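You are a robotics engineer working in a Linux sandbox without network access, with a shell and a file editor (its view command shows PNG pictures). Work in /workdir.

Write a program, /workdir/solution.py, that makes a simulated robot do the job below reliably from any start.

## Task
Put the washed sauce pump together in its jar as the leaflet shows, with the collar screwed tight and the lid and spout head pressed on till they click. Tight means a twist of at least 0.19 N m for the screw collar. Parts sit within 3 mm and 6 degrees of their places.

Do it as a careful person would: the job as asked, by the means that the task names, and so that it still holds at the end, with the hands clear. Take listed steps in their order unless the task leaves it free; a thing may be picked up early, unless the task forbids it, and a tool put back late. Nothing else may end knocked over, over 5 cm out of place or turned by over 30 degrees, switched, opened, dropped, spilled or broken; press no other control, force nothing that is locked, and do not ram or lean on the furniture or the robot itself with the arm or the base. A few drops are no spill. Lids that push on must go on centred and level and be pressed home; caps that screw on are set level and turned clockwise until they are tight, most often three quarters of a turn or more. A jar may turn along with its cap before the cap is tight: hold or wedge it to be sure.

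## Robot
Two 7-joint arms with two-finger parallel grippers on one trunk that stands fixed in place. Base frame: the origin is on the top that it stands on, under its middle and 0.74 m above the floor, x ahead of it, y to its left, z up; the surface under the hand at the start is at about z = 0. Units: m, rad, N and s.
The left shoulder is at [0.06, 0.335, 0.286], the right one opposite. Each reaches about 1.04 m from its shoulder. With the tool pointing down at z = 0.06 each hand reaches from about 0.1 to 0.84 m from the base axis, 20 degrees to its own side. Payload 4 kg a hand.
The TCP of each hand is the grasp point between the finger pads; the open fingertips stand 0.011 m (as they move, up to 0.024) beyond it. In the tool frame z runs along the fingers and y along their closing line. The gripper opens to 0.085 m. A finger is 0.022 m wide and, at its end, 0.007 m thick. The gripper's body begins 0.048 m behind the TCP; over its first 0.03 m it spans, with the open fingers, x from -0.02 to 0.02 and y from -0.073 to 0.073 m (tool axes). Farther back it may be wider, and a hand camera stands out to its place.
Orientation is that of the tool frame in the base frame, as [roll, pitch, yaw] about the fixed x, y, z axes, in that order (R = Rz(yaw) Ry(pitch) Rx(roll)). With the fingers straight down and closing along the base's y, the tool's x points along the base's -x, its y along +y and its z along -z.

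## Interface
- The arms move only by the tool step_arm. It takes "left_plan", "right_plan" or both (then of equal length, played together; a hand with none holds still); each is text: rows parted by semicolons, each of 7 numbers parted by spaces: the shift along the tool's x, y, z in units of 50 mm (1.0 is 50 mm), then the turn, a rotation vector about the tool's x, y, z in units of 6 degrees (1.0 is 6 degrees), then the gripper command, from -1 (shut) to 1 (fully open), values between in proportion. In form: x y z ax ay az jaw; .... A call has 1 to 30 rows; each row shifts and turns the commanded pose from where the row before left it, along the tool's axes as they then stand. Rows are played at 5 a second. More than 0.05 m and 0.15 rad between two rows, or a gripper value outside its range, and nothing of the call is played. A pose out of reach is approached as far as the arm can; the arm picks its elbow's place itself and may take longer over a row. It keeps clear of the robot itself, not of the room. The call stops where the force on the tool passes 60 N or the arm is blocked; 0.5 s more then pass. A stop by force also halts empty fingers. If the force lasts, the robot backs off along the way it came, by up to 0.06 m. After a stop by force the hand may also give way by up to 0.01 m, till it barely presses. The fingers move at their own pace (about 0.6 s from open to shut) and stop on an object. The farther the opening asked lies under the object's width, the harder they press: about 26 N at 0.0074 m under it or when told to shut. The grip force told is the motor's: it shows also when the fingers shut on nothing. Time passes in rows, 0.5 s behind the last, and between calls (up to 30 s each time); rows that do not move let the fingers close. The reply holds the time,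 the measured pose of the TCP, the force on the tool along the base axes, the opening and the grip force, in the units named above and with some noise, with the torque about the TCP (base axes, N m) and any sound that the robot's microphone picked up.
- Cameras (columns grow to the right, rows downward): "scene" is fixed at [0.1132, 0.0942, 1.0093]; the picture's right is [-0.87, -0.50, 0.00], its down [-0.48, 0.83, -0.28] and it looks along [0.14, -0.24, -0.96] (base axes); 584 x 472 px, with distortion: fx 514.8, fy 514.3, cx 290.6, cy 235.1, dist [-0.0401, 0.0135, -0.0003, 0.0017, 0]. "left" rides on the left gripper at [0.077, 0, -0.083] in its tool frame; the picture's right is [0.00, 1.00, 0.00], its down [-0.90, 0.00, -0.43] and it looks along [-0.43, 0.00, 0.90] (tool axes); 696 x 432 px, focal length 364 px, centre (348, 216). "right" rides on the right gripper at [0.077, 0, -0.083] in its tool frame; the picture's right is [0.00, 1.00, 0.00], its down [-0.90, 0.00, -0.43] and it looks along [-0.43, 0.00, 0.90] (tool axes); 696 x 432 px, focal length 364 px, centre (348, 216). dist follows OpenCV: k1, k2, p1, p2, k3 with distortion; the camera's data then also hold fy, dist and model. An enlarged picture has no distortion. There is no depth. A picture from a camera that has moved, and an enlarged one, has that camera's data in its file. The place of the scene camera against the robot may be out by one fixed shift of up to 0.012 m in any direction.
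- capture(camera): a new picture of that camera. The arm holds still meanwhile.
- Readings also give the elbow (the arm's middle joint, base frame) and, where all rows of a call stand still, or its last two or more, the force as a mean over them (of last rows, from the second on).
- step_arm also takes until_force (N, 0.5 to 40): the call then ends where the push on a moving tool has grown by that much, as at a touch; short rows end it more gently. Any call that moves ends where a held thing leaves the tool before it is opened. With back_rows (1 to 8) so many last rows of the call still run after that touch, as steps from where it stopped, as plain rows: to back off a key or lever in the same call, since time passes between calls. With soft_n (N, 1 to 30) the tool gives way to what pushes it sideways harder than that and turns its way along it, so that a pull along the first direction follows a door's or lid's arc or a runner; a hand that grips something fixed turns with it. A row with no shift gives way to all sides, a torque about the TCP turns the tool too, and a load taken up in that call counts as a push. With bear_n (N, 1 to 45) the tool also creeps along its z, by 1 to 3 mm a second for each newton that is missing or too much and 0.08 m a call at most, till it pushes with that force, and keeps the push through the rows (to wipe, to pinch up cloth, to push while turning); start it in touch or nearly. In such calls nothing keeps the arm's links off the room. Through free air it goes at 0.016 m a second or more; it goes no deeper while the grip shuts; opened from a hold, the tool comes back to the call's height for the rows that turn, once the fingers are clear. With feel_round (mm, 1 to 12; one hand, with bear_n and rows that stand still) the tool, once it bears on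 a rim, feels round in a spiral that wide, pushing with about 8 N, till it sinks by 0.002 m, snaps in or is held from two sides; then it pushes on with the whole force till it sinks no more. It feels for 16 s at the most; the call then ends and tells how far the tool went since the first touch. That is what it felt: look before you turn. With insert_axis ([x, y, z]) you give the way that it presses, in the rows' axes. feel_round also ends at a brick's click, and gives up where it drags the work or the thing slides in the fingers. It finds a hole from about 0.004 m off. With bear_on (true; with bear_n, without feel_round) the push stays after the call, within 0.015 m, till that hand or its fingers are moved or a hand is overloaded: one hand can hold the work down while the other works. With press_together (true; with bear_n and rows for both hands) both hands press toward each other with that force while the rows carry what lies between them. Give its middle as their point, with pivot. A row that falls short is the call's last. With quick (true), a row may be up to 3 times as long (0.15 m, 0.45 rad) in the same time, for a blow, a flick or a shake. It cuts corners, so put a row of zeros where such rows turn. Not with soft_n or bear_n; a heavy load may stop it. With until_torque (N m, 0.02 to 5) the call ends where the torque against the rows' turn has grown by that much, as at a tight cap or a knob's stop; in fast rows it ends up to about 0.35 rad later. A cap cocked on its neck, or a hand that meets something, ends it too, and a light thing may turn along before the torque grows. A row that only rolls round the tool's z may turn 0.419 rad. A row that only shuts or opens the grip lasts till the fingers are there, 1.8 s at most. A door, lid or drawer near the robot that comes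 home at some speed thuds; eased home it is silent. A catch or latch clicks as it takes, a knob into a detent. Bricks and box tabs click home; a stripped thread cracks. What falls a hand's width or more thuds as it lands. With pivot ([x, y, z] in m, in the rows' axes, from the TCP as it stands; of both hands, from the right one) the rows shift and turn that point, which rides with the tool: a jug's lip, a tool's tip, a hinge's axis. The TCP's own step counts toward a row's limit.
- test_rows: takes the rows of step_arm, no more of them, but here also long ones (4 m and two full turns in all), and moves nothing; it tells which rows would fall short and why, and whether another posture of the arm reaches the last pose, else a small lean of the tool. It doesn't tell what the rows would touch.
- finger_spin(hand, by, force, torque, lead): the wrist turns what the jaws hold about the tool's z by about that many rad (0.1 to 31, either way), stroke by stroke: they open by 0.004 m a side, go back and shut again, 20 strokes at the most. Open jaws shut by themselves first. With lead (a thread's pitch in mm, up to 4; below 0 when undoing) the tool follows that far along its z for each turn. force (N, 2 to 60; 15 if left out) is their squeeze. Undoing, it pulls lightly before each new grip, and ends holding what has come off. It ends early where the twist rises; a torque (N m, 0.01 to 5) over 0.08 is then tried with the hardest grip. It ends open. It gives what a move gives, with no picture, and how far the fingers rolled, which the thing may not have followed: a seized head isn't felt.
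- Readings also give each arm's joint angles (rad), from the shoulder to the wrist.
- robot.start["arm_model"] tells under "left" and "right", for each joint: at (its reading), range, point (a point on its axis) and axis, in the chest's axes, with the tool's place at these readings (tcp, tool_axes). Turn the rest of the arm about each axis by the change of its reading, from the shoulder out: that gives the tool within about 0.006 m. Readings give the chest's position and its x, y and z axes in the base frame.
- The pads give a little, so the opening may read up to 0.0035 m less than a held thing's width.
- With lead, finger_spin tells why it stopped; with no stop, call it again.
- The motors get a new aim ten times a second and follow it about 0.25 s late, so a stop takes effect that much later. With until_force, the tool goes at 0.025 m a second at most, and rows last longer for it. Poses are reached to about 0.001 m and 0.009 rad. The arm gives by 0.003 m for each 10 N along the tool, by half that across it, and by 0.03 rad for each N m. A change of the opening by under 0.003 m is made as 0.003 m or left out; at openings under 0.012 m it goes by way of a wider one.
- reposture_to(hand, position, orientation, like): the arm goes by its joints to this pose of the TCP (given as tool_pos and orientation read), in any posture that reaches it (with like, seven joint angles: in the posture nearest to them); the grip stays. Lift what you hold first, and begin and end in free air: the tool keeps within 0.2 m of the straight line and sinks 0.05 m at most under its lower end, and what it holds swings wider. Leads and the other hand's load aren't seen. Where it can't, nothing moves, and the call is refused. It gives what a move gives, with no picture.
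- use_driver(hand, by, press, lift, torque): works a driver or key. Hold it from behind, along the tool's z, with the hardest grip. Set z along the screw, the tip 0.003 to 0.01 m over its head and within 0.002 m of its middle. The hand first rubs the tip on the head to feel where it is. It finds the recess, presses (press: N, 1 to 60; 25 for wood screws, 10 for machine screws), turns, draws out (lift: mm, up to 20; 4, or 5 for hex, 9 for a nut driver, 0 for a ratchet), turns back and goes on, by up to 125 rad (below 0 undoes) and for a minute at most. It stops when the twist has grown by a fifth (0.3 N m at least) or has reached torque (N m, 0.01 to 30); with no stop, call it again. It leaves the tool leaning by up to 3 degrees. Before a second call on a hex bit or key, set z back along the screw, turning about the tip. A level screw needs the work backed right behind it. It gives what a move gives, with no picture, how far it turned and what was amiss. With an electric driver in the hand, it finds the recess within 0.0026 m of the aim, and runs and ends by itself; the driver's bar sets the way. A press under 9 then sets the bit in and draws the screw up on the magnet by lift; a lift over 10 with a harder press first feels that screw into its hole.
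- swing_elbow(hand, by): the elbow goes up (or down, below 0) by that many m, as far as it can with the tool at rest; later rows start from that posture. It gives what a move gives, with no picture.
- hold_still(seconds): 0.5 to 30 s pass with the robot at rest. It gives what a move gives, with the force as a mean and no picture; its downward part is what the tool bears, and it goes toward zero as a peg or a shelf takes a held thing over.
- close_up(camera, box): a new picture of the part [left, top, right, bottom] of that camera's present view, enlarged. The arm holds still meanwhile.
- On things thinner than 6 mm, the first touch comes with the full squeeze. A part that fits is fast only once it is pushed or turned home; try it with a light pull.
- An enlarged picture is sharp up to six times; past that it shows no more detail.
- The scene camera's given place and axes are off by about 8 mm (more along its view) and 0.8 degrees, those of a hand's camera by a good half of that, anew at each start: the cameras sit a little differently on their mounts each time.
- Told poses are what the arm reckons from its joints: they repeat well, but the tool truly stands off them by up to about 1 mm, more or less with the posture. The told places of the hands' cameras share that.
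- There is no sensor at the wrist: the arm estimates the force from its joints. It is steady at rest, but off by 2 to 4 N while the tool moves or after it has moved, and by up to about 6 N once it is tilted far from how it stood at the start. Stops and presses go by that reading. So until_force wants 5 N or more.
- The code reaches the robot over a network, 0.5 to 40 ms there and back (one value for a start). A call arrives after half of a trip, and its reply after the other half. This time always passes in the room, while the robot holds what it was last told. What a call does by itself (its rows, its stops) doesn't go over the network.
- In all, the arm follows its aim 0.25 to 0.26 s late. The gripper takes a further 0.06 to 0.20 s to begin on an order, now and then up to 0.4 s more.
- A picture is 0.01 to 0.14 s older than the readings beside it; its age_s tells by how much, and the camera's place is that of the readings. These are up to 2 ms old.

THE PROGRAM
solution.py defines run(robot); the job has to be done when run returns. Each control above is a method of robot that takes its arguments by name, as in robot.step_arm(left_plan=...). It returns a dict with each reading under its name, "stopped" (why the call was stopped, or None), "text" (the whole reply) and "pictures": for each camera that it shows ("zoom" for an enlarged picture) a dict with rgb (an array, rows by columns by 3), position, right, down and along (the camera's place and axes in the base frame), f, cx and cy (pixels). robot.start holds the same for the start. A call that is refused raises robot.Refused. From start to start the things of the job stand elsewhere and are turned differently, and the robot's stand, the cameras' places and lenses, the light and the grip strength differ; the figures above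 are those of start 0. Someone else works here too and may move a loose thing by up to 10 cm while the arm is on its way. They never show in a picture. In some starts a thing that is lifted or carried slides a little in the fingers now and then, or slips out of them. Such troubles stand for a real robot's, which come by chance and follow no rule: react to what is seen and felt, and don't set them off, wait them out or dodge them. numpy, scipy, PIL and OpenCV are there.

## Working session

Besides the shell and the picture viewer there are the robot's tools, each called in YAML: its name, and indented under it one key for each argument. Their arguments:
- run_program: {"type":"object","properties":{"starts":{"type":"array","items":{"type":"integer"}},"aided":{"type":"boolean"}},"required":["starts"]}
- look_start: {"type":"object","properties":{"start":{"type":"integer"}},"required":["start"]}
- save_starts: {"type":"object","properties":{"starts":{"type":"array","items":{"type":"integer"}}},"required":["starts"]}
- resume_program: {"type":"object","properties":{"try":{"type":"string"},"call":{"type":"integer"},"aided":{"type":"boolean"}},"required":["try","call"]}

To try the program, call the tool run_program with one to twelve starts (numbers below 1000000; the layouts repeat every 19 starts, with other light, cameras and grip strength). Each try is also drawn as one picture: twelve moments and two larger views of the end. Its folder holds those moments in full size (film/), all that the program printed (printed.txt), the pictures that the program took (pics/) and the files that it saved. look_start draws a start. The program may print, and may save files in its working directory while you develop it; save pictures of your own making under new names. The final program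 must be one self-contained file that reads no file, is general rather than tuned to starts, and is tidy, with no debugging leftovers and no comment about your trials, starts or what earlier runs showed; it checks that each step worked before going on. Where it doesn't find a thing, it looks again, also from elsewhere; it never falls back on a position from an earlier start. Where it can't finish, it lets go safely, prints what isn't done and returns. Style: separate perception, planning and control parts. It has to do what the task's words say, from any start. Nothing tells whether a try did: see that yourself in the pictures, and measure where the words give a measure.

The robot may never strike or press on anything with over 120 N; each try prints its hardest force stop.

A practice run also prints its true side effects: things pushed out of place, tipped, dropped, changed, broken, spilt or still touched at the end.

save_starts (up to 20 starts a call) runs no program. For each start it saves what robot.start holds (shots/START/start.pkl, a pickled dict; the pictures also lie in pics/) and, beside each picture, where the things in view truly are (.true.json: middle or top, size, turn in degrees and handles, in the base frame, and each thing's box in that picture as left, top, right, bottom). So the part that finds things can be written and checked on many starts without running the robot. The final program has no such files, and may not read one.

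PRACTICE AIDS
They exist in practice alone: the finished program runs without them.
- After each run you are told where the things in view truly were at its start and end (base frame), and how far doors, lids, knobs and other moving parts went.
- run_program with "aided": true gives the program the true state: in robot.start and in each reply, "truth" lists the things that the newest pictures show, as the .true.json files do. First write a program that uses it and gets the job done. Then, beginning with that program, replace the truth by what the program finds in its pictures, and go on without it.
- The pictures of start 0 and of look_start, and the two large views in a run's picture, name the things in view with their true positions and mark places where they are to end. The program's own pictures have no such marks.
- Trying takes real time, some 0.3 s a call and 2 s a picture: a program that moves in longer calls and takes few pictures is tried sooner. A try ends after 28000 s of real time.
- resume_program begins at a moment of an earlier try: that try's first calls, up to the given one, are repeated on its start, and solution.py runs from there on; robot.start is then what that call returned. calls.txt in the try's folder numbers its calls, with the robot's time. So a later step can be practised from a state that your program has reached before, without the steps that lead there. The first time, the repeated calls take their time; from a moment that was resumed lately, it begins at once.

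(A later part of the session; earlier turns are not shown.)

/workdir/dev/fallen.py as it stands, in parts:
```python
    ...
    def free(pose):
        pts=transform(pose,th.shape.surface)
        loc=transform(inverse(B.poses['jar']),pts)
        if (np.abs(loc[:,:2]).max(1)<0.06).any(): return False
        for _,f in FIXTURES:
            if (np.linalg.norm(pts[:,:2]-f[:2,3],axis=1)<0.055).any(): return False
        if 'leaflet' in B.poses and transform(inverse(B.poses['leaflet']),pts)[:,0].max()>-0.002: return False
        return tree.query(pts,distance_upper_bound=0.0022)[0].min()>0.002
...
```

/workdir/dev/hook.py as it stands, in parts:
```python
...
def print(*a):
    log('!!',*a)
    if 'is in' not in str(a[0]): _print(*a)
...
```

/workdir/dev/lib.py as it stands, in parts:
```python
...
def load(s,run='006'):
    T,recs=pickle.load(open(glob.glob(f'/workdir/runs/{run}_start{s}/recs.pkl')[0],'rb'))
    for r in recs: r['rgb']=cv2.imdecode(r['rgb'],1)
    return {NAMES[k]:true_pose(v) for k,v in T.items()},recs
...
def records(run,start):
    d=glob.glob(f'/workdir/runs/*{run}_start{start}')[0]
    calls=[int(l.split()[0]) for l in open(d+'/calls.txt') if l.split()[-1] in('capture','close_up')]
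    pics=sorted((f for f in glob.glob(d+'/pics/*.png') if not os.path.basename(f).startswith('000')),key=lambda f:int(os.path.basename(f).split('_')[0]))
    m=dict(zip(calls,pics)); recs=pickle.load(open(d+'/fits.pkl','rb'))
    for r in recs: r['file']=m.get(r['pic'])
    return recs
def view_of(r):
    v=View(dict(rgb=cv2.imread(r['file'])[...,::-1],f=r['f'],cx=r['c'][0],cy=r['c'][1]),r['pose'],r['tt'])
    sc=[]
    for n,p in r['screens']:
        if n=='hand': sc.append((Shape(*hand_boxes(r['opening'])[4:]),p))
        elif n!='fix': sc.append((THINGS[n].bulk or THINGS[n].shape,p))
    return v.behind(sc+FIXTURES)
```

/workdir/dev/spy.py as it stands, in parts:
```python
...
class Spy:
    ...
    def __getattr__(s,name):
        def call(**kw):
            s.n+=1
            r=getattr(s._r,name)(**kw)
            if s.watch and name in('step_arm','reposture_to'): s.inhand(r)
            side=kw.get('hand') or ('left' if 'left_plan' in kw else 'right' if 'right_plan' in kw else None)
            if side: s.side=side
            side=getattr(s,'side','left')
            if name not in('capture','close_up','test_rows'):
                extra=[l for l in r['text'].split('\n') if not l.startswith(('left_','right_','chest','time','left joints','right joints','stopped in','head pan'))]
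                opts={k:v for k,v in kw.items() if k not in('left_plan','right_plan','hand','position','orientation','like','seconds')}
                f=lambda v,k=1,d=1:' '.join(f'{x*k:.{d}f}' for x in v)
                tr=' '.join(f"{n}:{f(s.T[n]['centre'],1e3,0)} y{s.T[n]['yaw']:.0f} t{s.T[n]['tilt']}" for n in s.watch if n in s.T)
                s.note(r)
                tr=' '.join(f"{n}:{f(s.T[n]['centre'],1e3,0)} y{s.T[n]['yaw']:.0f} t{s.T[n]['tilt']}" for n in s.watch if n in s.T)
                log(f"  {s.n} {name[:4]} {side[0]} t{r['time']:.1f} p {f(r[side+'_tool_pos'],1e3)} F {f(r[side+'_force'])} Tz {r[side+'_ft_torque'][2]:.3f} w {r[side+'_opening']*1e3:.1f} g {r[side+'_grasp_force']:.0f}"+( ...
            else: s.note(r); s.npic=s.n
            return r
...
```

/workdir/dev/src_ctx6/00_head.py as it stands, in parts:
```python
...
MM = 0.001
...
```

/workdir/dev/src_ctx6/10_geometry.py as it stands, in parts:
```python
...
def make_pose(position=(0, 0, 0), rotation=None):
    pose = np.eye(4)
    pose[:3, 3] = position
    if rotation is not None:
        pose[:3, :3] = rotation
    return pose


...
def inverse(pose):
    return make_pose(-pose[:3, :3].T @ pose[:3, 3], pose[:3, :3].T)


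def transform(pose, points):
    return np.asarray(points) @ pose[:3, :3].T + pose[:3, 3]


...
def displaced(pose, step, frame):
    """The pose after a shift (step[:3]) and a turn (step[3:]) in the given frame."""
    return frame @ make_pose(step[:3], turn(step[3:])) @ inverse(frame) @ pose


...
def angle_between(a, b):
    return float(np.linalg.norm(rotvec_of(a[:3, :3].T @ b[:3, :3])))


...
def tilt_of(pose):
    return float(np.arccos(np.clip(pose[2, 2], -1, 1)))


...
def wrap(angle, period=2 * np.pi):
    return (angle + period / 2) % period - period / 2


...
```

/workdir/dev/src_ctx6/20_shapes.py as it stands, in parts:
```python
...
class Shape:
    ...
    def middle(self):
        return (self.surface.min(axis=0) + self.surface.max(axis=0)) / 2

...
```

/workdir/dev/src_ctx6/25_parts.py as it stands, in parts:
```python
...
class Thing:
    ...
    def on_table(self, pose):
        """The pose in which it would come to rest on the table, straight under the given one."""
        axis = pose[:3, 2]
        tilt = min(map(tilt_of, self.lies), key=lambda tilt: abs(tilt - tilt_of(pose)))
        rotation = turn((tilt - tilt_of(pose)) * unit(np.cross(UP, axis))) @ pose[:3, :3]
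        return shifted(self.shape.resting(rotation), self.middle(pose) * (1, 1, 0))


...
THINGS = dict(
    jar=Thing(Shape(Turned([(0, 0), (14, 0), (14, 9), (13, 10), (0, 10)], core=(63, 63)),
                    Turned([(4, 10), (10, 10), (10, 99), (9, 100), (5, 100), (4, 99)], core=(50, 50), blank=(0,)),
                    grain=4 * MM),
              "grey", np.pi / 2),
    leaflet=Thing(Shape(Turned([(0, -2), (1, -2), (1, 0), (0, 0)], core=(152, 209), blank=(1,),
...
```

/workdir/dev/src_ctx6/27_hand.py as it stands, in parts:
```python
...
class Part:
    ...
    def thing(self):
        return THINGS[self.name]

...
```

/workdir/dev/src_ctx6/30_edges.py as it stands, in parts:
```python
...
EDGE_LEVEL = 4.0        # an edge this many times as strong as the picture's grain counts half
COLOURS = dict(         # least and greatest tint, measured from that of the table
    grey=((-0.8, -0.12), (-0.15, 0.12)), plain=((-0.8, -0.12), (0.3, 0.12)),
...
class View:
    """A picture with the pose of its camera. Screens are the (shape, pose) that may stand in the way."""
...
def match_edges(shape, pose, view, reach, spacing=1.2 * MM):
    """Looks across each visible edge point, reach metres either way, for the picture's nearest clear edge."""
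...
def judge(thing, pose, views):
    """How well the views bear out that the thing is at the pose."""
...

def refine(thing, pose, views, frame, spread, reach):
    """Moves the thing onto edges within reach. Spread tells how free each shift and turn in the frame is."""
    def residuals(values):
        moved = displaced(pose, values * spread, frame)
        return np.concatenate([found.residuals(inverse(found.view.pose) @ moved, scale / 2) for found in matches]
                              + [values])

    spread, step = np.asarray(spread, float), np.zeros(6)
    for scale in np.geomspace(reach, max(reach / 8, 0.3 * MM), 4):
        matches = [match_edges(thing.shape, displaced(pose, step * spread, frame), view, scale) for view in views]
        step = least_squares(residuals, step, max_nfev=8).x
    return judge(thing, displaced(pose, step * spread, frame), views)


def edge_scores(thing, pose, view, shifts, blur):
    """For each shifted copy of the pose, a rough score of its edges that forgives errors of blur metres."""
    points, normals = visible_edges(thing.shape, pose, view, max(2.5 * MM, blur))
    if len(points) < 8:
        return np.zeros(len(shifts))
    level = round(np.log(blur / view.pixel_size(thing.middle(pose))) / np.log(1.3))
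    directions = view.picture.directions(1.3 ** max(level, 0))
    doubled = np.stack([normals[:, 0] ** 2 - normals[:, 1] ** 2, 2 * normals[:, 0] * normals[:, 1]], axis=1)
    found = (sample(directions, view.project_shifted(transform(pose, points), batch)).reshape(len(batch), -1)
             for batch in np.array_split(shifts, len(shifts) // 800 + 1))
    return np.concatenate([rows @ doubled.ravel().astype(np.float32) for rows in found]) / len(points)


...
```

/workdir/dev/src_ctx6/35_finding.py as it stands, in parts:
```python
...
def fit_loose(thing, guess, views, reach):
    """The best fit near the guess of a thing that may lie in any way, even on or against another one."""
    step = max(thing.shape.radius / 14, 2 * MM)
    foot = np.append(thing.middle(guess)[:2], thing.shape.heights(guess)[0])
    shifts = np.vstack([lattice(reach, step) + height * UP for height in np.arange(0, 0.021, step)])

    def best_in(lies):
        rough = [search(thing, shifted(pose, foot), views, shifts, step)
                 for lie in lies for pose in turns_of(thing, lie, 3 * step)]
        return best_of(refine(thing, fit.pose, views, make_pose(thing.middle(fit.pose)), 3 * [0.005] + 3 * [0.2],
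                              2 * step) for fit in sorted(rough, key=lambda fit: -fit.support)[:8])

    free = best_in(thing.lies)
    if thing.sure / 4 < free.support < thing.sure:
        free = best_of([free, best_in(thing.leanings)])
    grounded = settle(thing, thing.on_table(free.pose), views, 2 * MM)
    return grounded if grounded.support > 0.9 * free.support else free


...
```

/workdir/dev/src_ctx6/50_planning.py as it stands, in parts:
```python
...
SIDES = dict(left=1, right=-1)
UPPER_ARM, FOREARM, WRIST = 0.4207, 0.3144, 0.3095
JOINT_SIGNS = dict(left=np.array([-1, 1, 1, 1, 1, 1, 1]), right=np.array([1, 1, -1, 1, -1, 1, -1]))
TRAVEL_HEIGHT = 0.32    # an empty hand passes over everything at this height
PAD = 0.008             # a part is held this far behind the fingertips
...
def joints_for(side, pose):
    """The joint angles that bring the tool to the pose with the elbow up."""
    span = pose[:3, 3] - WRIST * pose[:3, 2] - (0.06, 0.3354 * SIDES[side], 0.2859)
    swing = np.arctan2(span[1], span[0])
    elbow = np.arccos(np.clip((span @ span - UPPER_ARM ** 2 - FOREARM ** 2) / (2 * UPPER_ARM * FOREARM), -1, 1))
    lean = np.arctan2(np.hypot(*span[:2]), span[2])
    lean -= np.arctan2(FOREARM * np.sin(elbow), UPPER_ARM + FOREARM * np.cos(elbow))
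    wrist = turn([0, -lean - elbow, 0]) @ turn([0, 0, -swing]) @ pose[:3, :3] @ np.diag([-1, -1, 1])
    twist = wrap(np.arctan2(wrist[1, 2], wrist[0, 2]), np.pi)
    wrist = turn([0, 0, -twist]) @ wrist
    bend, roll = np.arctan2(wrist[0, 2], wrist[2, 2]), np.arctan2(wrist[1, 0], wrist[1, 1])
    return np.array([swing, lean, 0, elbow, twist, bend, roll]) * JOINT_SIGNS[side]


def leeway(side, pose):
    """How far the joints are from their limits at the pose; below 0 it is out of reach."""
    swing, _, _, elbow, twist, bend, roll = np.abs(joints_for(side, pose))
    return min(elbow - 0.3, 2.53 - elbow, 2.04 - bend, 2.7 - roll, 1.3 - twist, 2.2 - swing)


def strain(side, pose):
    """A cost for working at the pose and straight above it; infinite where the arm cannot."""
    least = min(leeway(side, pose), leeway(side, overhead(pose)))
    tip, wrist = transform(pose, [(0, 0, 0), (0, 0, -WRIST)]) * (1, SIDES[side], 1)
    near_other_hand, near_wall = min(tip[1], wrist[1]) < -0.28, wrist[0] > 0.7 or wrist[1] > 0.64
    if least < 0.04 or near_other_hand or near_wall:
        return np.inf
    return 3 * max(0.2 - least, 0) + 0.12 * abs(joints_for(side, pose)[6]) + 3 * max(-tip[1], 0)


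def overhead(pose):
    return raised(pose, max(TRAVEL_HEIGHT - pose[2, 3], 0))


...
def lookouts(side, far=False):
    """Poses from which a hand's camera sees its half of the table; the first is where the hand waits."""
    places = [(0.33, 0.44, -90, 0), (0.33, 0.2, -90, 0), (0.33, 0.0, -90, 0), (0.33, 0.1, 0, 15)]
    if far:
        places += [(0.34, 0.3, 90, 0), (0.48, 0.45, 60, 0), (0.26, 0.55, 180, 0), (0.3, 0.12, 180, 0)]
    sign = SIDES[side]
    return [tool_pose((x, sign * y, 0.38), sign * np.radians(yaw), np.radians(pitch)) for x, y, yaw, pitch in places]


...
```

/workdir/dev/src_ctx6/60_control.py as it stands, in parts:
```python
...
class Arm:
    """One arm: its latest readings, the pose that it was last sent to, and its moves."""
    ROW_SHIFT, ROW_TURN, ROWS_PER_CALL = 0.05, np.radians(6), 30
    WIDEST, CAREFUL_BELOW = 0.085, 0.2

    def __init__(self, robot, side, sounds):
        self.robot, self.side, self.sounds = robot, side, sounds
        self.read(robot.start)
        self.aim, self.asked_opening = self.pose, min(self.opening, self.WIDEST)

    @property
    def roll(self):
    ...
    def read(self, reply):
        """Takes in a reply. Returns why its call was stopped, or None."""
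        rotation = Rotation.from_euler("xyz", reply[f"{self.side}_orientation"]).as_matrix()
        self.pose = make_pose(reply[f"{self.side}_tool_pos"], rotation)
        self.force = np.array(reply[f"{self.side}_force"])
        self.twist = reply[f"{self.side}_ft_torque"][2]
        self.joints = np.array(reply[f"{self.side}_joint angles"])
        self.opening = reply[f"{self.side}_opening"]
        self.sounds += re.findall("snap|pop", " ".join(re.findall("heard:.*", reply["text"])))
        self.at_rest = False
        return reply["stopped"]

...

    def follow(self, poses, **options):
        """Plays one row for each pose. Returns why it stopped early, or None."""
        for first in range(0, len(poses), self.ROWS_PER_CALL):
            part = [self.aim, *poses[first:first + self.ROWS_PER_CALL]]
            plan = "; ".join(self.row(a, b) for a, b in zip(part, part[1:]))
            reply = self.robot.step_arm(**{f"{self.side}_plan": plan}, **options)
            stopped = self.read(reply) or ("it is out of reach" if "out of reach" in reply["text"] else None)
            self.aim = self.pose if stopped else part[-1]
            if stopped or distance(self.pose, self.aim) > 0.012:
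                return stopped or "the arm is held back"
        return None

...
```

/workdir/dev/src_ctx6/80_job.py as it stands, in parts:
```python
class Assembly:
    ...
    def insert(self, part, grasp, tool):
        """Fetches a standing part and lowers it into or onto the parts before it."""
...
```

```bash
cd /workdir && python3 - <<'E'
import re
def sub(f,a,b,n=1):
    s=open(f).read(); assert s.count(a)>=1,(f,a); open(f,'w').write(s.replace(a,b))
f='src/50_planning.py'
sub(f,"twist = wrap(np.arctan2(wrist[1, 2], wrist[0, 2]), np.pi)","twist = np.arctan2(wrist[1, 2], wrist[0, 2])")
sub(f,'''    """How far the joints are from their limits at the pose; below 0 it is out of reach."""
    swing, _, _, elbow, twist, bend, roll = np.abs(joints_for(side, pose))
    return min(elbow - 0.3, 2.53 - elbow, 2.04 - bend, 2.7 - roll, 1.3 - twist, 2.2 - swing)
''','''    """How far the arm is from its joints' limits, a flip of its wrist and the walls; below 0 the pose is barred."""
    swing, _, _, elbow, twist, bend, roll = np.abs(joints_for(side, pose))
    unflipped = bend * (np.cos(twist) + np.sin(twist))
    spots = transform(pose, [(0, 0, -0.02), (0.05, 0, -0.1), (0, 0, -WRIST)])[:, :2] * (1, SIDES[side])
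    room = min(np.min(WALLS - spots) - 0.055, spots[:, 1].min() - OTHER_HAND)
    return min(elbow - 0.3, 2.53 - elbow, 2.04 - bend, 2.7 - roll, 2.2 - swing, unflipped, 5 * room)
''')
sub(f,'''    least = min(leeway(side, pose), leeway(side, overhead(pose)))
    tip, wrist = transform(pose, [(0, 0, 0), (0, 0, -WRIST)]) * (1, SIDES[side], 1)
    near_other_hand, near_wall = min(tip[1], wrist[1]) < -0.28, wrist[0] > 0.7 or wrist[1] > 0.64
    if least < 0.04 or near_other_hand or near_wall:
        return np.inf
    return 3 * max(0.2 - least, 0) + 0.12 * abs(joints_for(side, pose)[6]) + 3 * max(-tip[1], 0)
''','''    least, roll = min(leeway(side, pose), leeway(side, overhead(pose))), joints_for(side, pose)[6]
    if least < 0.04 or abs(joints_for(side, overhead(pose))[6] - roll) > 2:
        return np.inf
    return 3 * max(0.2 - least, 0) + 0.12 * abs(roll) + 3 * max(-SIDES[side] * pose[1, 3], 0)
''')
sub(f,'''TRAVEL_HEIGHT = 0.32 ''','''WALLS = (0.72, 0.65)    # how near the walls of the nook may be, ahead and to the sides
OTHER_HAND = -0.3       # how far over to the other side a hand may go
TRAVEL_HEIGHT = 0.32 ''')
sub(f,"(0.26, 0.55, 180, 0)","(0.26, 0.52, 180, 0)")
f='src/60_control.py'
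sub(f,"    ROW_SHIFT, ROW_TURN, ROWS_PER_CALL = 0.05, np.radians(6), 30\n","    ROW_SHIFT, ROW_TURN, ROWS_PER_CALL, TURN_PER_CALL = 0.05, np.radians(6), 30, 0.9\n")
sub(f,'''        self.opening = reply[f"{self.side}_opening"]
''','''        self.elbow = reply[f"{self.side}_elbow"]
        self.opening = reply[f"{self.side}_opening"]
''')
sub(f,'''        for first in range(0, len(poses), self.ROWS_PER_CALL):
            part = [self.aim, *poses[first:first + self.ROWS_PER_CALL]]
''','''        while poses:
            self.tuck_elbow()
            turns = np.cumsum([angle_between(a, b) for a, b in zip([self.aim, *poses], poses[:self.ROWS_PER_CALL])])
            count = np.count_nonzero(turns < self.TURN_PER_CALL)
            part, poses = [self.aim, *poses[:count]], poses[count:]
''')
sub(f,'''    def follow(self''','''    def tuck_elbow(self):
        """A turning hand makes the elbow stray. This lifts it again before it gets near a wall."""
        if abs(self.joints[2]) > 0.3 and abs(self.elbow[1]) > WALLS[1] - 0.16:
            self.read(self.robot.swing_elbow(hand=self.side, by=0.3))

    def follow(self''')
sub('dev/spy.py','''+(f" ELBOW {r[side+'_joint angles'][2]:.2f} roll {r[side+'_joint angles'][6]:.2f}" if abs(r[side+'_joint angles'][2])>0.4 else '')''','''+(f" ELBOW y {r[side+'_elbow'][1]:.2f} j {f(r[side+'_joint angles'],1,2)}" if abs(r[side+'_elbow'][1])>0.5 or abs(r[side+'_joint angles'][4])>1.8 or abs(r[side+'_joint angles'][6])>2.8 else '')''')
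E
export OMP_NUM_THREADS=1; (python3 dev/t21.py all 4 0 > /tmp/a0.txt 2>&1 &) ; (python3 dev/t21.py all 4 1 > /tmp/a1.txt 2>&1 &) ; grep -n "^==\|^!!" runs/024_start39/log.txt | cut -c1-140
```

```text
1:== survey
98:== lid real 258 cpu 51
126:!! TEST DROP lid 5 24
129:!! lid: test drop
192:!! The lid is in.
193:== barrel real 352 cpu 65
251:!! The barrel is in.
252:== ball real 405 cpu 71
310:!! TEST DROP ball 9 32
313:!! ball: test drop
366:!! The ball is in.
367:== spring real 530 cpu 87
393:!! TEST DROP spring 11 27
396:!! spring: test drop
445:!! The spring is in.
446:== plunger real 607 cpu 99
472:!! TEST DROP plunger 9 33
475:!! plunger: test drop
528:!! The plunger is in.
529:== bush real 676 cpu 108
681:!! bush: it is no longer where it was seen
841:!! bush: it is no longer where it was seen
1001:!! bush: it is no longer where it was seen
1159:!! bush: it is no longer where it was seen
1317:!! bush: it is no longer where it was seen
1476:!! bush: it is no longer where it was seen
1657:!! The bush is in.
1658:== collar real 2587 cpu 762
1814:!! The collar is in.
1815:== ring real 2911 cpu 860
1979:!! The ring is in.
1980:== spout real 3099 cpu 897
2077:!! The spout is in.
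2080:== end real 3173 cpu 904
```

```bash
cd /workdir && sed -n 529,690p runs/024_start39/log.txt | grep -v "^  [0-9]* \(hold\|repo\)" | cut -c1-200; sed -n 1,98p runs/024_start39/log.txt | grep "F " | grep -v "^  [0-9]" | cut -c1-200
```

```text
== bush real 676 cpu 108
  471 step r t941.8 p 277.4 46.2 320.1 F 2.6 -0.7 -2.6 Tz -0.060 w 31.6 g 0  bush:434 -154 9 y100 t0  
   F fit_loose bush pic 477 sup 0.50 d -0.6 -0.1 0.5 err -0.8 -0.5 -0.0 tilt 0.0/0 cpu 6.7
   F scan bush views 1 0.76 err -1.0 -0.2 -0.1 tilt 0.1/0 ; 0.42 err 0.3 3.6 11.3 tilt 90.0/0 cpu 1.4
   F scan bush views 1  cpu 0.1
   F fit_loose bush pic 484 sup 0.46 d 2.3 0.3 -1.1 err 1.2 0.1 -1.1 tilt 0.1/0 cpu 6.5
   F fit_loose bush pic 490 sup 0.46 d 0.2 -4.1 -11.5 err 0.5 -0.5 -0.2 tilt 0.0/0 cpu 6.8
   F scan bush views 8 0.78 err 0.7 -0.5 -0.3 tilt 0.1/0 ; 0.44 err 1.8 -3.0 11.4 tilt 90.0/0 cpu 5.4
   F scan bush views 8  cpu 0.6
   F fit_loose bush pic 522 sup 0.42 d 0.7 1.5 -0.3 err 1.4 0.9 -0.6 tilt 0.1/0 cpu 6.5
   F fit_loose bush pic 528 sup 0.49 d -2.1 2.0 -9.8 err -0.3 -1.0 1.5 tilt 13.2/0 cpu 6.6
   F scan bush views 16 0.78 err 0.6 -0.4 -0.3 tilt 0.1/0 ; 0.44 err 1.7 -3.0 11.3 tilt 90.0/0 cpu 6.4
   F scan bush views 16  cpu 1.2
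   F fit_loose bush pic 584 sup 0.48 d -0.5 -0.3 -0.5 err 0.1 -0.7 -0.8 tilt 0.0/0 cpu 6.9
   F fit_loose bush pic 590 sup 0.49 d -2.0 1.9 -10.3 err -0.3 -1.0 1.0 tilt 14.4/0 cpu 6.8
   F scan bush views 16 0.78 err 0.7 -0.2 -0.3 tilt 0.1/0 ; 0.44 err 2.0 -2.7 11.4 tilt 90.0/0 cpu 5.7
   F scan bush views 16  cpu 1.1
   F fit_loose bush pic 646 sup 0.46 d 0.3 0.5 -0.5 err 1.0 0.3 -0.8 tilt 0.1/0 cpu 6.0
   F fit_loose bush pic 652 sup 0.51 d -2.2 1.6 -9.6 err -0.2 -1.0 1.8 tilt 12.7/0 cpu 6.1
   F rate spout - cpu 0.0
   F rate ring - cpu 0.0
   F rate collar 0.67 cpu 0.2
   F rate rest 0.56 cpu 0.2
   F plan_insertion bush right pitch 0.22/0.00 cost 0.00 open 0.061 to [0.277  0.0459 0.2204] cpu 0.1
  654 step r t1385.9 p 482.1 -235.4 320.3 F -1.9 0.9 1.1 Tz -0.090 w 60.4 g 0  bush:434 -154 9 y100 t0  
  656 step r t1391.0 p 436.7 -152.6 199.3 F 0.8 1.0 1.2 Tz 0.070 w 60.4 g 0  bush:434 -154 9 y100 t0  
  657 step r t1396.4 p 436.7 -153.3 84.7 F 1.1 0.7 0.5 Tz 0.010 w 60.4 g 0 {'until_force': 10} bush:434 -154 9 y100 t0  
   F fit_resting bush pic 659 sup 0.41 d 0.0 0.4 -0.2 err -0.2 -0.7 1.5 tilt 12.6/0 cpu 0.4
!! bush: it is no longer where it was seen
  660 step r t1400.1 p 436.3 -153.1 321.9 F -0.3 -1.4 -0.9 Tz -0.080 w 60.4 g 0  bush:434 -154 9 y100 t0  
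   F fit_resting lid pic 663 sup 0.74 d -0.1 -0.2 0.0 err 0.4 -0.5 0.0 tilt 0.1/0 dyaw -0.6 cpu 0.4
   F fit_loose bush pic 669 sup 0.48 d -0.5 0.7 0.6 err -0.7 -0.4 0.1 tilt 0.0/0 cpu 5.4
   F scan jar views 1 0.58 err -2.5 -10.2 0.5 tilt 0.1/0 dyaw -0.4 ; 0.28 err 21.0 100.6 0.4 tilt 0.1/0 dyaw -0.2 cpu 1.1
   F fit_resting jar pic 9 sup 0.48 d 0.0 10.0 0.1 err -2.5 -0.2 0.6 tilt 0.1/0 dyaw -0.0 cpu 0.3
   F calibrate n 8 sup 0.78 shift [-2.503  -3.668   6.6172] rot [ 0.5175  1.0347 -5.7801] err -0.1 0.0 0.7 tilt 0.0/0 dyaw 0.3 cpu 3.9
   F calibrate n 8 sup 0.69 shift [ 0.0758  2.1092 -5.6578] rot [ 6.1629 -8.2076 -0.1279] err -0.0 -0.1 0.6 tilt 0.0/0 dyaw -0.2 cpu 4.5
   F scan leaflet views 8 0.61 err 0.7 -1.2 -0.5 tilt 0.2/0 dyaw -0.3 ; 0.44 err 1.3 105.2 -0.5 tilt 0.2/0 dyaw 0.2 cpu 3.1
   F scan lid views 8 0.64 err 0.9 -0.3 0.2 tilt 0.1/0 dyaw -0.4 ; 0.26 err -12.3 4.7 0.2 tilt 0.1/0 dyaw -0.8 cpu 7.9
   F scan spout views 8 0.59 err 1.1 -0.0 -0.1 tilt 0.2/0 dyaw -1.2 ; 0.42 err -10.0 -2.2 -0.1 tilt 0.1/0 dyaw 16.5 cpu 3.2
   F scan bush views 8 0.74 err -0.2 -0.4 -0.3 tilt 0.0/0 cpu 1.1
   F scan ring views 8 0.50 err -2.7 2.8 0.0 tilt 0.0/0 cpu 1.0
   F scan collar views 8 0.69 err 0.8 -1.9 -0.0 tilt 0.1/0 ; 0.28 err -144.9 -253.1 0.0 tilt 0.2/0 cpu 2.4
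   F scan barrel views 8 0.65 err -1.4 -0.7 0.4 tilt 0.0/0 ; 0.20 err 113.7 200.1 0.2 tilt 0.1/0 cpu 2.8
   F scan rest views 8 0.55 err 0.2 -1.2 -0.5 tilt 0.1/0 dyaw 0.1 cpu 8.1
   F scan spring views 8 0.34 err 1.8 -1.0 0.0 tilt 0.0/0 ; 0.11 err -395.9 -377.3 -0.0 tilt 0.1/0 cpu 4.4
   F scan plunger views 8 0.40 err -1.2 -1.7 -0.0 tilt 0.1/0 ; 0.21 err 112.5 369.8 0.0 tilt 0.0/0 cpu 3.1
   F scan ball views 8 0.48 err 2.9 -2.5 -0.0 tilt 0.0/0 ; 0.20 err -80.7 -18.7 -0.0 tilt 0.0/0 cpu 3.2
   F face_label yaw -101.2 true 79.0 cpu 0.1
```

```bash
cd /workdir && cat dev/pic.py; cat dev/t24.py; python3 - <<'E'
import sys; sys.path.insert(0,'dev')
from lib import *
recs=records('024',39)
print(len(glob.glob('runs/024_start39/pics/*.png')), [ (r['kind'],r['pic'],r['file']) for r in recs if r['name']=='bush'][:6])
print(sorted(os.listdir('runs/024_start39/pics'))[:10])
E
```

```text
exec(open('/workdir/dev/lib.py').read())
# pic.py scale cols run:start:pic[:o] ...   (o = overlay)
scale,cols=float(sys.argv[1]),int(sys.argv[2]); ims=[]; cache={}
for a in sys.argv[3:]:
    run,start,pic,*o=a.split(':'); recs=cache.setdefault((run,start),None) or records(run,start); cache[(run,start)]=recs
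    r=[r for r in recs if r['pic']==int(pic)][-1]
    im=draw(view_of(r),[(THINGS[r['name']].shape,r['fit'][0])] if o else [],max(scale,1),spacing=2e-3)
    if scale<1: im=cv2.resize(im,None,fx=scale,fy=scale,interpolation=cv2.INTER_AREA)
    cv2.putText(im,f"{start}:{pic} {r['kind']} {r['name']} {r['fit'][1] if r['fit'] else 0:.2f}",(3,14),0,0.45,(0,255,255),1); ims.append(im)
cv2.imwrite('v/ov.png',tile(ims,cols))
from lib import *
ims=[]
for a in sys.argv[1:]:
    run,start,p1,p2=a.split(':'); recs=records(run,start)
    r1,r2=([r for r in recs if r['pic']==int(p) and r['kind']!='wide'][-1] for p in (p1,p2)); th=THINGS[r1['name']]; V=[view_of(r1),view_of(r2)]
    t0=time.time(); f=fit_loose(th,r1['guess'],V,0.015); c=np.array(r1['truth']['centre'])
    ang=np.degrees(np.arccos(unit(V[0].eye-c)@unit(V[1].eye-c)))
    print(a,r1['name'],f'angle {ang:.0f} sup {f.support:.2f} err',np.round((th.middle(f.pose)-c)*1e3,1),f"tilt {np.degrees(tilt_of(f.pose)):.1f}/{r1['truth']['tilt']} cpu {time.time()-t0:.1f}",[round(judge(th,f.pose,[v]).support,2) for v in V])
    ims+=[cv2.resize(draw(v,[(th.shape,f.pose)],spacing=2e-3),None,fx=.55,fy=.55,interpolation=cv2.INTER_AREA) for v in V]
cv2.imwrite('v/ov.png',tile(ims,4))
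670 [('first', 474, '/workdir/runs/024_start39/pics/523_zoom.png'), ('fit_loose', 477, '/workdir/runs/024_start39/pics/526_zoom.png'), ('first', 481, '/workdir/runs/024_start39/pics/531_zoom.png'), ('fit_loose', 484, '/workdir/runs/024_start39/pics/534_zoom.png'), ('first', 487, '/workdir/runs/024_start39/pics/537_zoom.png'), ('fit_loose', 490, '/workdir/runs/024_start39/pics/540_zoom.png')]
['000_left.json', '000_left.png', '000_right.json', '000_right.png', '000_scene.json', '000_scene.png', '007_left.json', '007_left.png', '008_left.json', '008_left.png']
```

```bash
cd /workdir && python3 - <<'E'
s=open('dev/lib.py').read()
s=s.replace("""    for r in recs: r['file']=m.get(r['pic'])
""","""    for r in recs: r['file']=m.get(r['pic'])
    if len(calls)!=len(pics):
        J=[(f,json.load(open(f[:-4]+'.json'))) for f in pics]
        for r in recs:
            c=[(np.linalg.norm(j['position']-r['pose'][:3,3])+1e-5*abs(int(os.path.basename(f).split('_')[0])-1.1*r['pic']),f) for f,j in J if abs(j['f']-r['f'])<.06 and abs(j['cx']-r['c'][0])<.06 and abs(j['cy']-r['c'][1])<.06]
            r['file']=min(c)[1] if c and min(c)[0]<.02 else None
""")
open('dev/lib.py','w').write(s)
E
export OMP_NUM_THREADS=1; python3 dev/t24.py 024:39:474:477 024:39:481:484 024:39:519:522 024:39:525:528
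```

```text
024:39:474:477 bush angle 34 sup 0.50 err [-0.8 -0.5 -0. ] tilt 0.0/0 cpu 11.0 [0.31, 0.69]
024:39:481:484 bush angle 34 sup 0.46 err [ 1.2  0.1 -1.1] tilt 0.1/0 cpu 6.6 [0.22, 0.71]
024:39:519:522 bush angle 34 sup 0.42 err [ 1.4  0.9 -0.6] tilt 0.1/0 cpu 6.5 [0.15, 0.7]
024:39:525:528 bush angle 34 sup 0.49 err [-0.3 -1.   1.5] tilt 13.2/0 cpu 5.9 [0.7, 0.29]
```

View /workdir/v/ov.png

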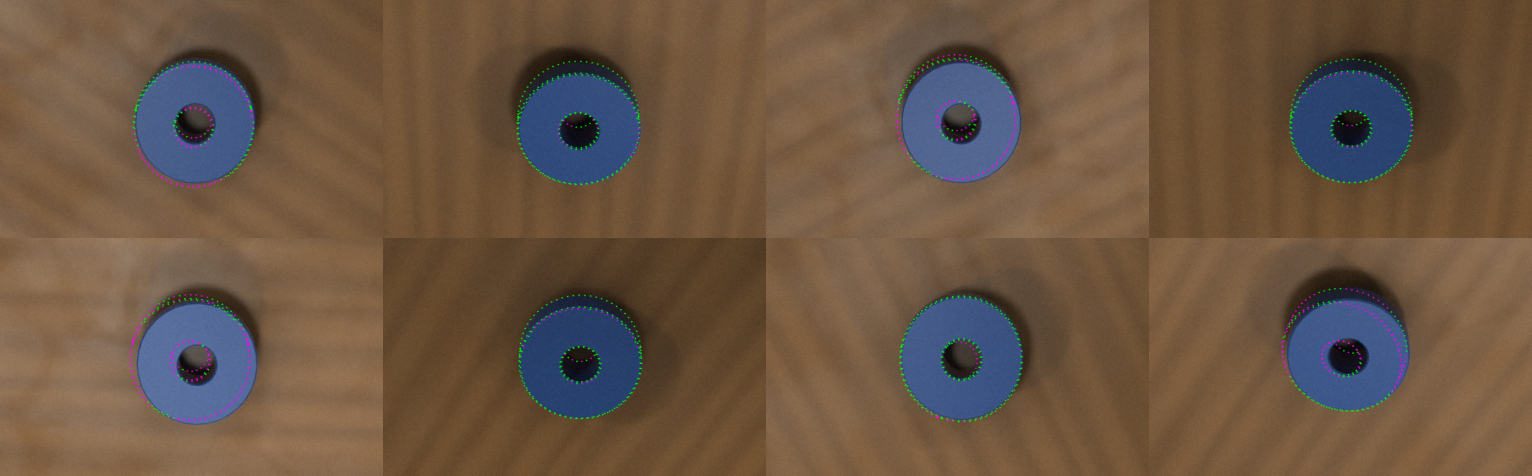

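```bash
cd /workdir && python3 - <<'E'
def sub(f,a,b,n=1):
    s=open(f).read(); assert s.count(a)>=1,(f,a); open(f,'w').write(s.replace(a,b))
f='src/30_edges.py'
s=open(f).read(); i=s.index('def refine('); j=s.index('def edge_scores(')
s=s[:i]+'''def refine(thing, pose, views, frame, spread, reach):
    """Moves the thing onto edges within reach. Spread tells how free each shift and turn in the frame is."""
    def unpack(values):
        nudges = [make_pose((x, y, 0)) for x, y in SLACK * values[6:].reshape(-1, 2)]
        return displaced(pose, values[:6] * spread, frame), [views[0], *map(View.corrected, views[1:], nudges)]

    def residuals(values):
        moved, nudged = unpack(values)
        return np.concatenate([found.residuals(inverse(view.pose) @ moved, scale / 2)
                               for view, found in zip(nudged, matches)] + [values])

    values = np.zeros(4 + 2 * len(views))
    for scale in np.geomspace(reach, max(reach / 8, 0.3 * MM), 4):
        moved, nudged = unpack(values)
        matches = [match_edges(thing.shape, moved, view, scale) for view in nudged]
        values = least_squares(residuals, values, max_nfev=8).x
    return judge(thing, *unpack(values))


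'''+s[j:]
s=s.replace('''COLOURS = dict( ''','''SLACK = 1.5 * MM        # how far views from two postures of an arm may disagree
COLOURS = dict( ''')
open(f,'w').write(s)
sub('src/35_finding.py',"thing.on_table(free.pose), views, 2 * MM)","thing.on_table(free.pose), views, 3 * MM)")
E
cat > dev/t26.py <<'E'
from lib import *
# replays all two-view fits of some runs
mod,rem=int(sys.argv[1]),int(sys.argv[2]); k=0
for a in sys.argv[3:]:
    run,start=a.split(':'); recs=[r for r in records(run,start) if r['kind'] in('first','fit_loose')]; seen={}
    for r1,r2 in zip(recs[::2],recs[1::2]):
        if not(r1['file'] and r2['file'] and r1['truth']): continue
        th=THINGS[r1['name']]; c=np.array(r1['truth']['centre']); off=np.linalg.norm(th.middle(r1['guess'])-c)>0.03
        key=(r1['name'],tuple(c),off); seen[key]=seen.get(key,0)+1
        if seen[key]>3: continue
        k+=1
        if k%mod!=rem: continue
        V=[view_of(r1),view_of(r2)]; t0=time.process_time(); f=fit_loose(th,r1['guess'],V,0.015)
        print(a,r1['pic'],r2['pic'],r1['name'],'FALSE' if off else '',f"old {r2['fit'][1]:.2f} new {f.support:.2f} err",np.round((th.middle(f.pose)-c)*1e3,1),f"tilt {np.degrees(tilt_of(f.pose)):.0f}/{r1['truth']['tilt']} cpu {time.process_time()-t0:.1f}",flush=True)
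E
export OMP_NUM_THREADS=1; timeout 550 python3 dev/t26.py 1 0 024:39 024:37 024:34 024:31 024:36 024:41 | sort -k4,4 -s; cat /tmp/a0.txt /tmp/a1.txt
```

```text
024:39 234 237 ball  old 0.50 new 0.69 err [ 0.5 -1.4 -0.5] tilt 19/0 cpu 1.0
024:39 241 244 ball  old 0.49 new 0.64 err [-0.4 -1.5 -0.5] tilt 20/0 cpu 1.0
024:39 272 275 ball  old 0.68 new 0.68 err [-0.2 -0.1 -0.1] tilt 0/0 cpu 0.2
024:37 266 269 ball  old 0.67 new 0.84 err [-0.  -1.1 -0.2] tilt 0/0 cpu 0.2
024:34 296 299 ball  old 0.58 new 0.70 err [-0.1  0.3 -0.1] tilt 0/0 cpu 0.2
024:34 303 306 ball  old 0.75 new 0.77 err [-0.2  0.4 -0.1] tilt 0/0 cpu 0.2
024:31 196 199 ball  old 0.85 new 0.86 err [-0.5 -0.4 -0.1] tilt 0/0 cpu 0.2
024:36 242 245 ball  old 0.81 new 0.82 err [ 0.4  0.1 -0.2] tilt 0/0 cpu 0.2
024:36 262 265 ball  old 0.82 new 0.82 err [ 0.5  0.2 -0.2] tilt 0/0 cpu 0.2
024:41 209 212 ball  old 0.74 new 0.74 err [-0.1  0.3 -0.1] tilt 0/0 cpu 0.2
024:39 186 189 barrel  old 0.71 new 0.79 err [ 0.  -1.4  0.2] tilt 0/0 cpu 2.0
024:37 167 170 barrel  old 0.83 new 0.86 err [ 0.1 -0.6 -0.1] tilt 0/0 cpu 2.1
024:37 193 196 barrel FALSE old 0.01 new 0.01 err [-101.7  -31.7   -0.3] tilt 88/87 cpu 2.1
024:37 200 203 barrel  old 0.60 new 0.68 err [ 0.7 -1.5  0.2] tilt 87/87 cpu 2.1
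024:37 226 229 barrel  old 0.72 new 0.87 err [ 1.1 -0.4 -0.1] tilt 0/0 cpu 2.1
024:34 167 170 barrel  old 0.82 new 0.83 err [ 0.2 -0.   0.1] tilt 0/0 cpu 1.9
024:34 193 196 barrel FALSE old 0.02 new 0.02 err [-85.7 -85.4  18.3] tilt 84/87 cpu 1.9
024:34 200 203 barrel  old 0.51 new 0.53 err [ 5.   6.9 -0.1] tilt 87/87 cpu 6.8
024:34 231 234 barrel  old 0.69 new 0.70 err [0.3 0.6 0.1] tilt 88/87 cpu 1.8
024:34 256 259 barrel  old 0.86 new 0.86 err [ 0.3  0.6 -0.1] tilt 0/0 cpu 1.9
024:31 156 159 barrel  old 0.77 new 0.86 err [-0.6  0.2  0.1] tilt 0/0 cpu 1.9
024:36 175 178 barrel  old 0.76 new 0.87 err [ 1.  -0.4 -0.1] tilt 0/0 cpu 1.9
024:36 201 204 barrel  old 0.86 new 0.86 err [ 0.3 -0.1 -0.1] tilt 0/0 cpu 1.9
024:41 161 164 barrel  old 0.86 new 0.87 err [-0.4  0.6  0.2] tilt 0/0 cpu 1.8
024:39 474 477 bush  old 0.50 new 0.82 err [ 0.6 -0.4 -0.3] tilt 0/0 cpu 1.8
024:39 481 484 bush  old 0.46 new 0.77 err [-0.5 -1.  -0.1] tilt 0/0 cpu 1.9
024:39 487 490 bush  old 0.46 new 0.83 err [ 1.  -0.4 -0.1] tilt 0/0 cpu 1.9
024:34 515 518 bush  old 0.69 new 0.80 err [ 0.5  0.7 -0.3] tilt 0/0 cpu 1.8
024:34 541 544 bush FALSE old 0.00 new 0.00 err [ 11.8 386.3  -0.5] tilt 0/180 cpu 1.3
024:34 574 577 bush  old 0.77 new 0.77 err [-0.3  0.3 -0.5] tilt 180/180 cpu 1.9
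024:34 599 602 bush  old 0.68 new 0.72 err [-0.3  1.  -0.8] tilt 90/90 cpu 1.8
024:34 623 626 bush  old 0.67 new 0.67 err [ 0.1  0.6 -0.7] tilt 90/90 cpu 1.6
024:34 649 652 bush  old 0.67 new 0.81 err [-0.1  0.2 -0.3] tilt 0/0 cpu 1.7
024:36 378 381 bush  old 0.89 new 0.89 err [ 0.1  0.2 -0.5] tilt 0/0 cpu 1.8
024:36 406 409 bush FALSE old 0.00 new 0.00 err [-57.5  -7.9  25. ] tilt 89/180 cpu 2.0
024:36 413 416 bush  old 0.89 new 0.89 err [-0.7  0.3 -0.5] tilt 180/180 cpu 2.1
024:36 434 437 bush FALSE old 0.00 new 0.00 err [ 44.7 -91.2  20. ] tilt 90/180 cpu 2.0
024:36 441 444 bush  old 0.78 new 0.87 err [ 0.6  0.2 -0.5] tilt 180/180 cpu 1.9
024:36 466 469 bush  old 0.64 new 0.77 err [0.2 1.  0.1] tilt 90/90 cpu 1.7
024:36 491 494 bush  old 0.80 new 0.80 err [-0.   1.2  0.1] tilt 90/90 cpu 1.8
024:36 517 520 bush  old 0.88 new 0.88 err [-0.2 -0.2 -0.5] tilt 0/0 cpu 1.8
024:41 383 386 bush  old 0.79 new 0.87 err [-0.   0.  -0.1] tilt 0/0 cpu 1.9
024:39 1863 1866 collar  old 0.42 new 0.69 err [ 0.9 -1.3  0. ] tilt 0/0 cpu 2.1
024:39 1870 1873 collar  old 0.41 new 0.66 err [-0.5 -2.1 -0. ] tilt 0/0 cpu 2.3
024:39 1876 1879 collar  old 0.39 new 0.72 err [ 1.4 -0.6  0. ] tilt 0/0 cpu 2.1
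024:39 1914 1917 collar FALSE old 0.37 new 0.38 err [ 140.5 -182.2    9.7] tilt 86/0 cpu 7.1
024:34 697 700 collar  old 0.70 new 0.72 err [-0.4  0.2  0. ] tilt 0/0 cpu 1.9
024:36 557 560 collar  old 0.77 new 0.76 err [-0.2  0.2 -0. ] tilt 0/0 cpu 2.1
024:41 430 433 collar  old 0.66 new 0.67 err [-0.2  0.5  0. ] tilt 0/0 cpu 2.2
024:39 111 114 lid  old 0.79 new 0.83 err [-0.1  0.6  0.4] tilt 0/0 cpu 3.0
024:39 137 140 lid  old 0.77 new 0.87 err [-1.3 -0.4  0.5] tilt 0/0 cpu 3.3
024:37 119 122 lid  old 0.74 new 0.79 err [ 1.  -0.9 -0.2] tilt 0/0 cpu 3.6
024:34 120 123 lid  old 0.84 new 0.86 err [-0.4  0.2 -0.1] tilt 0/0 cpu 3.6
024:31 104 107 lid  old 0.76 new 0.87 err [-0.4 -0.7  0.2] tilt 0/0 cpu 3.5
024:36 127 130 lid  old 0.85 new 0.88 err [ 0.1  0.2 -0.8] tilt 0/0 cpu 3.3
024:41 112 115 lid  old 0.78 new 0.78 err [0.  0.3 0.1] tilt 0/0 cpu 3.3
024:39 405 408 plunger  old 0.56 new 0.68 err [-0.1 -1.4 -0. ] tilt 0/0 cpu 1.5
024:39 431 434 plunger  old 0.56 new 0.68 err [ 1.1 -1.2  0. ] tilt 0/0 cpu 1.5
024:37 342 345 plunger  old 0.63 new 0.78 err [ 0.8 -1.3 -0.1] tilt 0/0 cpu 1.6
024:37 368 371 plunger FALSE old 0.20 new 0.20 err [214.9  18.9  54.3] tilt 154/95 cpu 5.3
024:37 401 404 plunger  old 0.46 new 0.63 err [ 1.  -0.3 -0.4] tilt 95/95 cpu 1.6
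024:37 407 410 plunger  old 0.42 new 0.54 err [ 1.4  0.6 -0.5] tilt 95/95 cpu 4.9
024:37 413 416 plunger FALSE old 0.31 new 0.32 err [211.1 188.5 106.7] tilt 90/95 cpu 5.1
024:37 469 472 plunger  old 0.40 new 0.63 err [1.2 0.5 0. ] tilt 95/95 cpu 4.9
024:37 475 478 plunger FALSE old 0.29 new 0.34 err [207.  222.2   1.4] tilt 88/95 cpu 4.6
024:37 572 575 plunger  old 0.67 new 0.67 err [ 1.  -0.3 -0.3] tilt 95/95 cpu 1.5
024:37 600 603 plunger FALSE old 0.31 new 0.30 err [ 5.9  1.5 -0.5] tilt 95/95 cpu 4.9
024:37 607 610 plunger  old 0.47 new 0.56 err [ 0.6  0.6 -0.5] tilt 95/95 cpu 4.9
024:37 613 616 plunger  old 0.70 new 0.70 err [ 0.5  0.3 -0.4] tilt 95/95 cpu 1.5
024:37 639 642 plunger  old 0.51 new 0.51 err [ 2.   1.5 -3.4] tilt 99/95 cpu 4.9
024:37 646 649 plunger  old 0.71 new 0.71 err [ 0.7  0.  -0.5] tilt 95/95 cpu 1.5
024:37 844 847 plunger FALSE old 0.18 new 0.35 err [-62.1 -65.   17.7] tilt 135/95 cpu 5.0
024:34 378 381 plunger  old 0.69 new 0.69 err [-0.3  0.6  0.1] tilt 0/0 cpu 1.4
024:34 404 407 plunger FALSE old 0.53 new 0.53 err [ 44.3  76.9 -13.3] tilt 95/76 cpu 4.4
024:34 411 414 plunger  old 0.51 new 0.55 err [-0.4  0.3  0.8] tilt 76/76 cpu 4.7
024:34 418 421 plunger FALSE old 0.22 new 0.24 err [ 21.5 148.9 142.4] tilt 141/76 cpu 4.6
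024:34 449 452 plunger  old 0.57 new 0.57 err [-0.9 -0.2  1.1] tilt 76/76 cpu 4.5
024:34 476 479 plunger  old 0.78 new 0.78 err [1. 0. 0.] tilt 0/0 cpu 1.3
024:36 338 341 plunger  old 0.83 new 0.83 err [-0.   1.3 -0.1] tilt 0/0 cpu 1.5
024:41 344 347 plunger  old 0.75 new 0.81 err [0.4 0.6 0.1] tilt 0/0 cpu 1.4
024:39 2041 2044 ring  old 0.49 new 0.80 err [-1.2 -0.5  0.2] tilt 0/0 cpu 1.5
024:39 2048 2051 ring  old 0.50 new 0.83 err [ 0.4 -1.   0.2] tilt 0/0 cpu 1.4
024:39 2080 2083 ring  old 0.50 new 0.81 err [-1.1 -0.4  0.2] tilt 0/0 cpu 1.5
024:34 767 770 ring  old 0.68 new 0.83 err [ 0.5 -0.   0.2] tilt 0/0 cpu 1.4
024:36 624 627 ring  old 0.86 new 0.93 err [-0.1 -0.2 -0. ] tilt 0/0 cpu 1.4
024:41 496 499 ring  old 0.71 new 0.90 err [-0.2  0.3  0.3] tilt 0/0 cpu 1.4
024:39 2239 2242 spout  old 0.80 new 0.79 err [ 0.3 -0.4 -0.3] tilt 0/0 cpu 2.9
024:34 807 810 spout  old 0.76 new 0.79 err [-0.1  0.3 -0.5] tilt 0/0 cpu 2.5
024:34 833 836 spout FALSE old 0.02 new 0.02 err [-56.6   0.2  23. ] tilt 3/0 cpu 2.6
024:34 840 843 spout  old 0.73 new 0.79 err [ 0.3  0.4 -0.4] tilt 0/0 cpu 2.6
024:36 662 665 spout  old 0.71 new 0.80 err [ 0.4  0.  -0.5] tilt 0/0 cpu 2.7
024:41 543 546 spout  old 0.72 new 0.72 err [ 0.5  0.2 -0.2] tilt 0/0 cpu 2.8
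024:39 340 343 spring  old 0.53 new 0.62 err [ 1.6 -0.7  2.2] tilt 1/0 cpu 2.3
024:39 366 369 spring  old 0.55 new 0.55 err [ 1.2 -0.6  0. ] tilt 0/0 cpu 2.4
024:37 304 307 spring  old 0.64 new 0.63 err [ 1.4 -1.1  0. ] tilt 0/0 cpu 2.7
024:34 340 343 spring  old 0.56 new 0.61 err [-2.3  0.3  0. ] tilt 0/0 cpu 2.4
024:31 235 238 spring  old 0.60 new 0.62 err [-2.5  0.   0. ] tilt 0/0 cpu 2.2
024:31 261 264 spring FALSE old 0.00 new 0.00 err [627.7 114.4 756. ] tilt 0/90 cpu 1.5
024:36 300 303 spring  old 0.68 new 0.72 err [-0.7  0.6  0. ] tilt 0/0 cpu 2.3
024:41 248 251 spring  old 0.64 new 0.60 err [0.5 0.7 0. ] tilt 0/0 cpu 2.2
024:41 274 277 spring FALSE old 0.00 new 0.00 err [ 41.5 198.4  16. ] tilt 0/90 cpu 1.5
024:41 281 284 spring  old 0.46 new 0.57 err [-1.   0.2 -1.2] tilt 90/90 cpu 2.5
024:41 307 310 spring  old 0.67 new 0.70 err [-0.4  0.1 -0. ] tilt 0/180 cpu 2.5
```

```bash
cd /workdir && export OMP_NUM_THREADS=1; python3 dev/t24.py 024:34:404:407 024:34:200:203 024:37:639:642 024:37:600:603; cat /tmp/a0.txt /tmp/a1.txt
```

```text
024:34:404:407 plunger angle 30 sup 0.53 err [ 44.3  76.9 -13.3] tilt 94.7/76 cpu 5.5 [0.0, 0.5]
024:34:200:203 barrel angle 35 sup 0.53 err [ 5.   6.9 -0.1] tilt 87.3/87 cpu 9.6 [0.48, 0.57]
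024:37:639:642 plunger angle 34 sup 0.51 err [ 2.   1.5 -3.4] tilt 98.6/95 cpu 6.1 [0.36, 0.34]
024:37:600:603 plunger angle 34 sup 0.30 err [ 5.9  1.5 -0.5] tilt 94.8/95 cpu 6.1 [0.39, 0.19]
```

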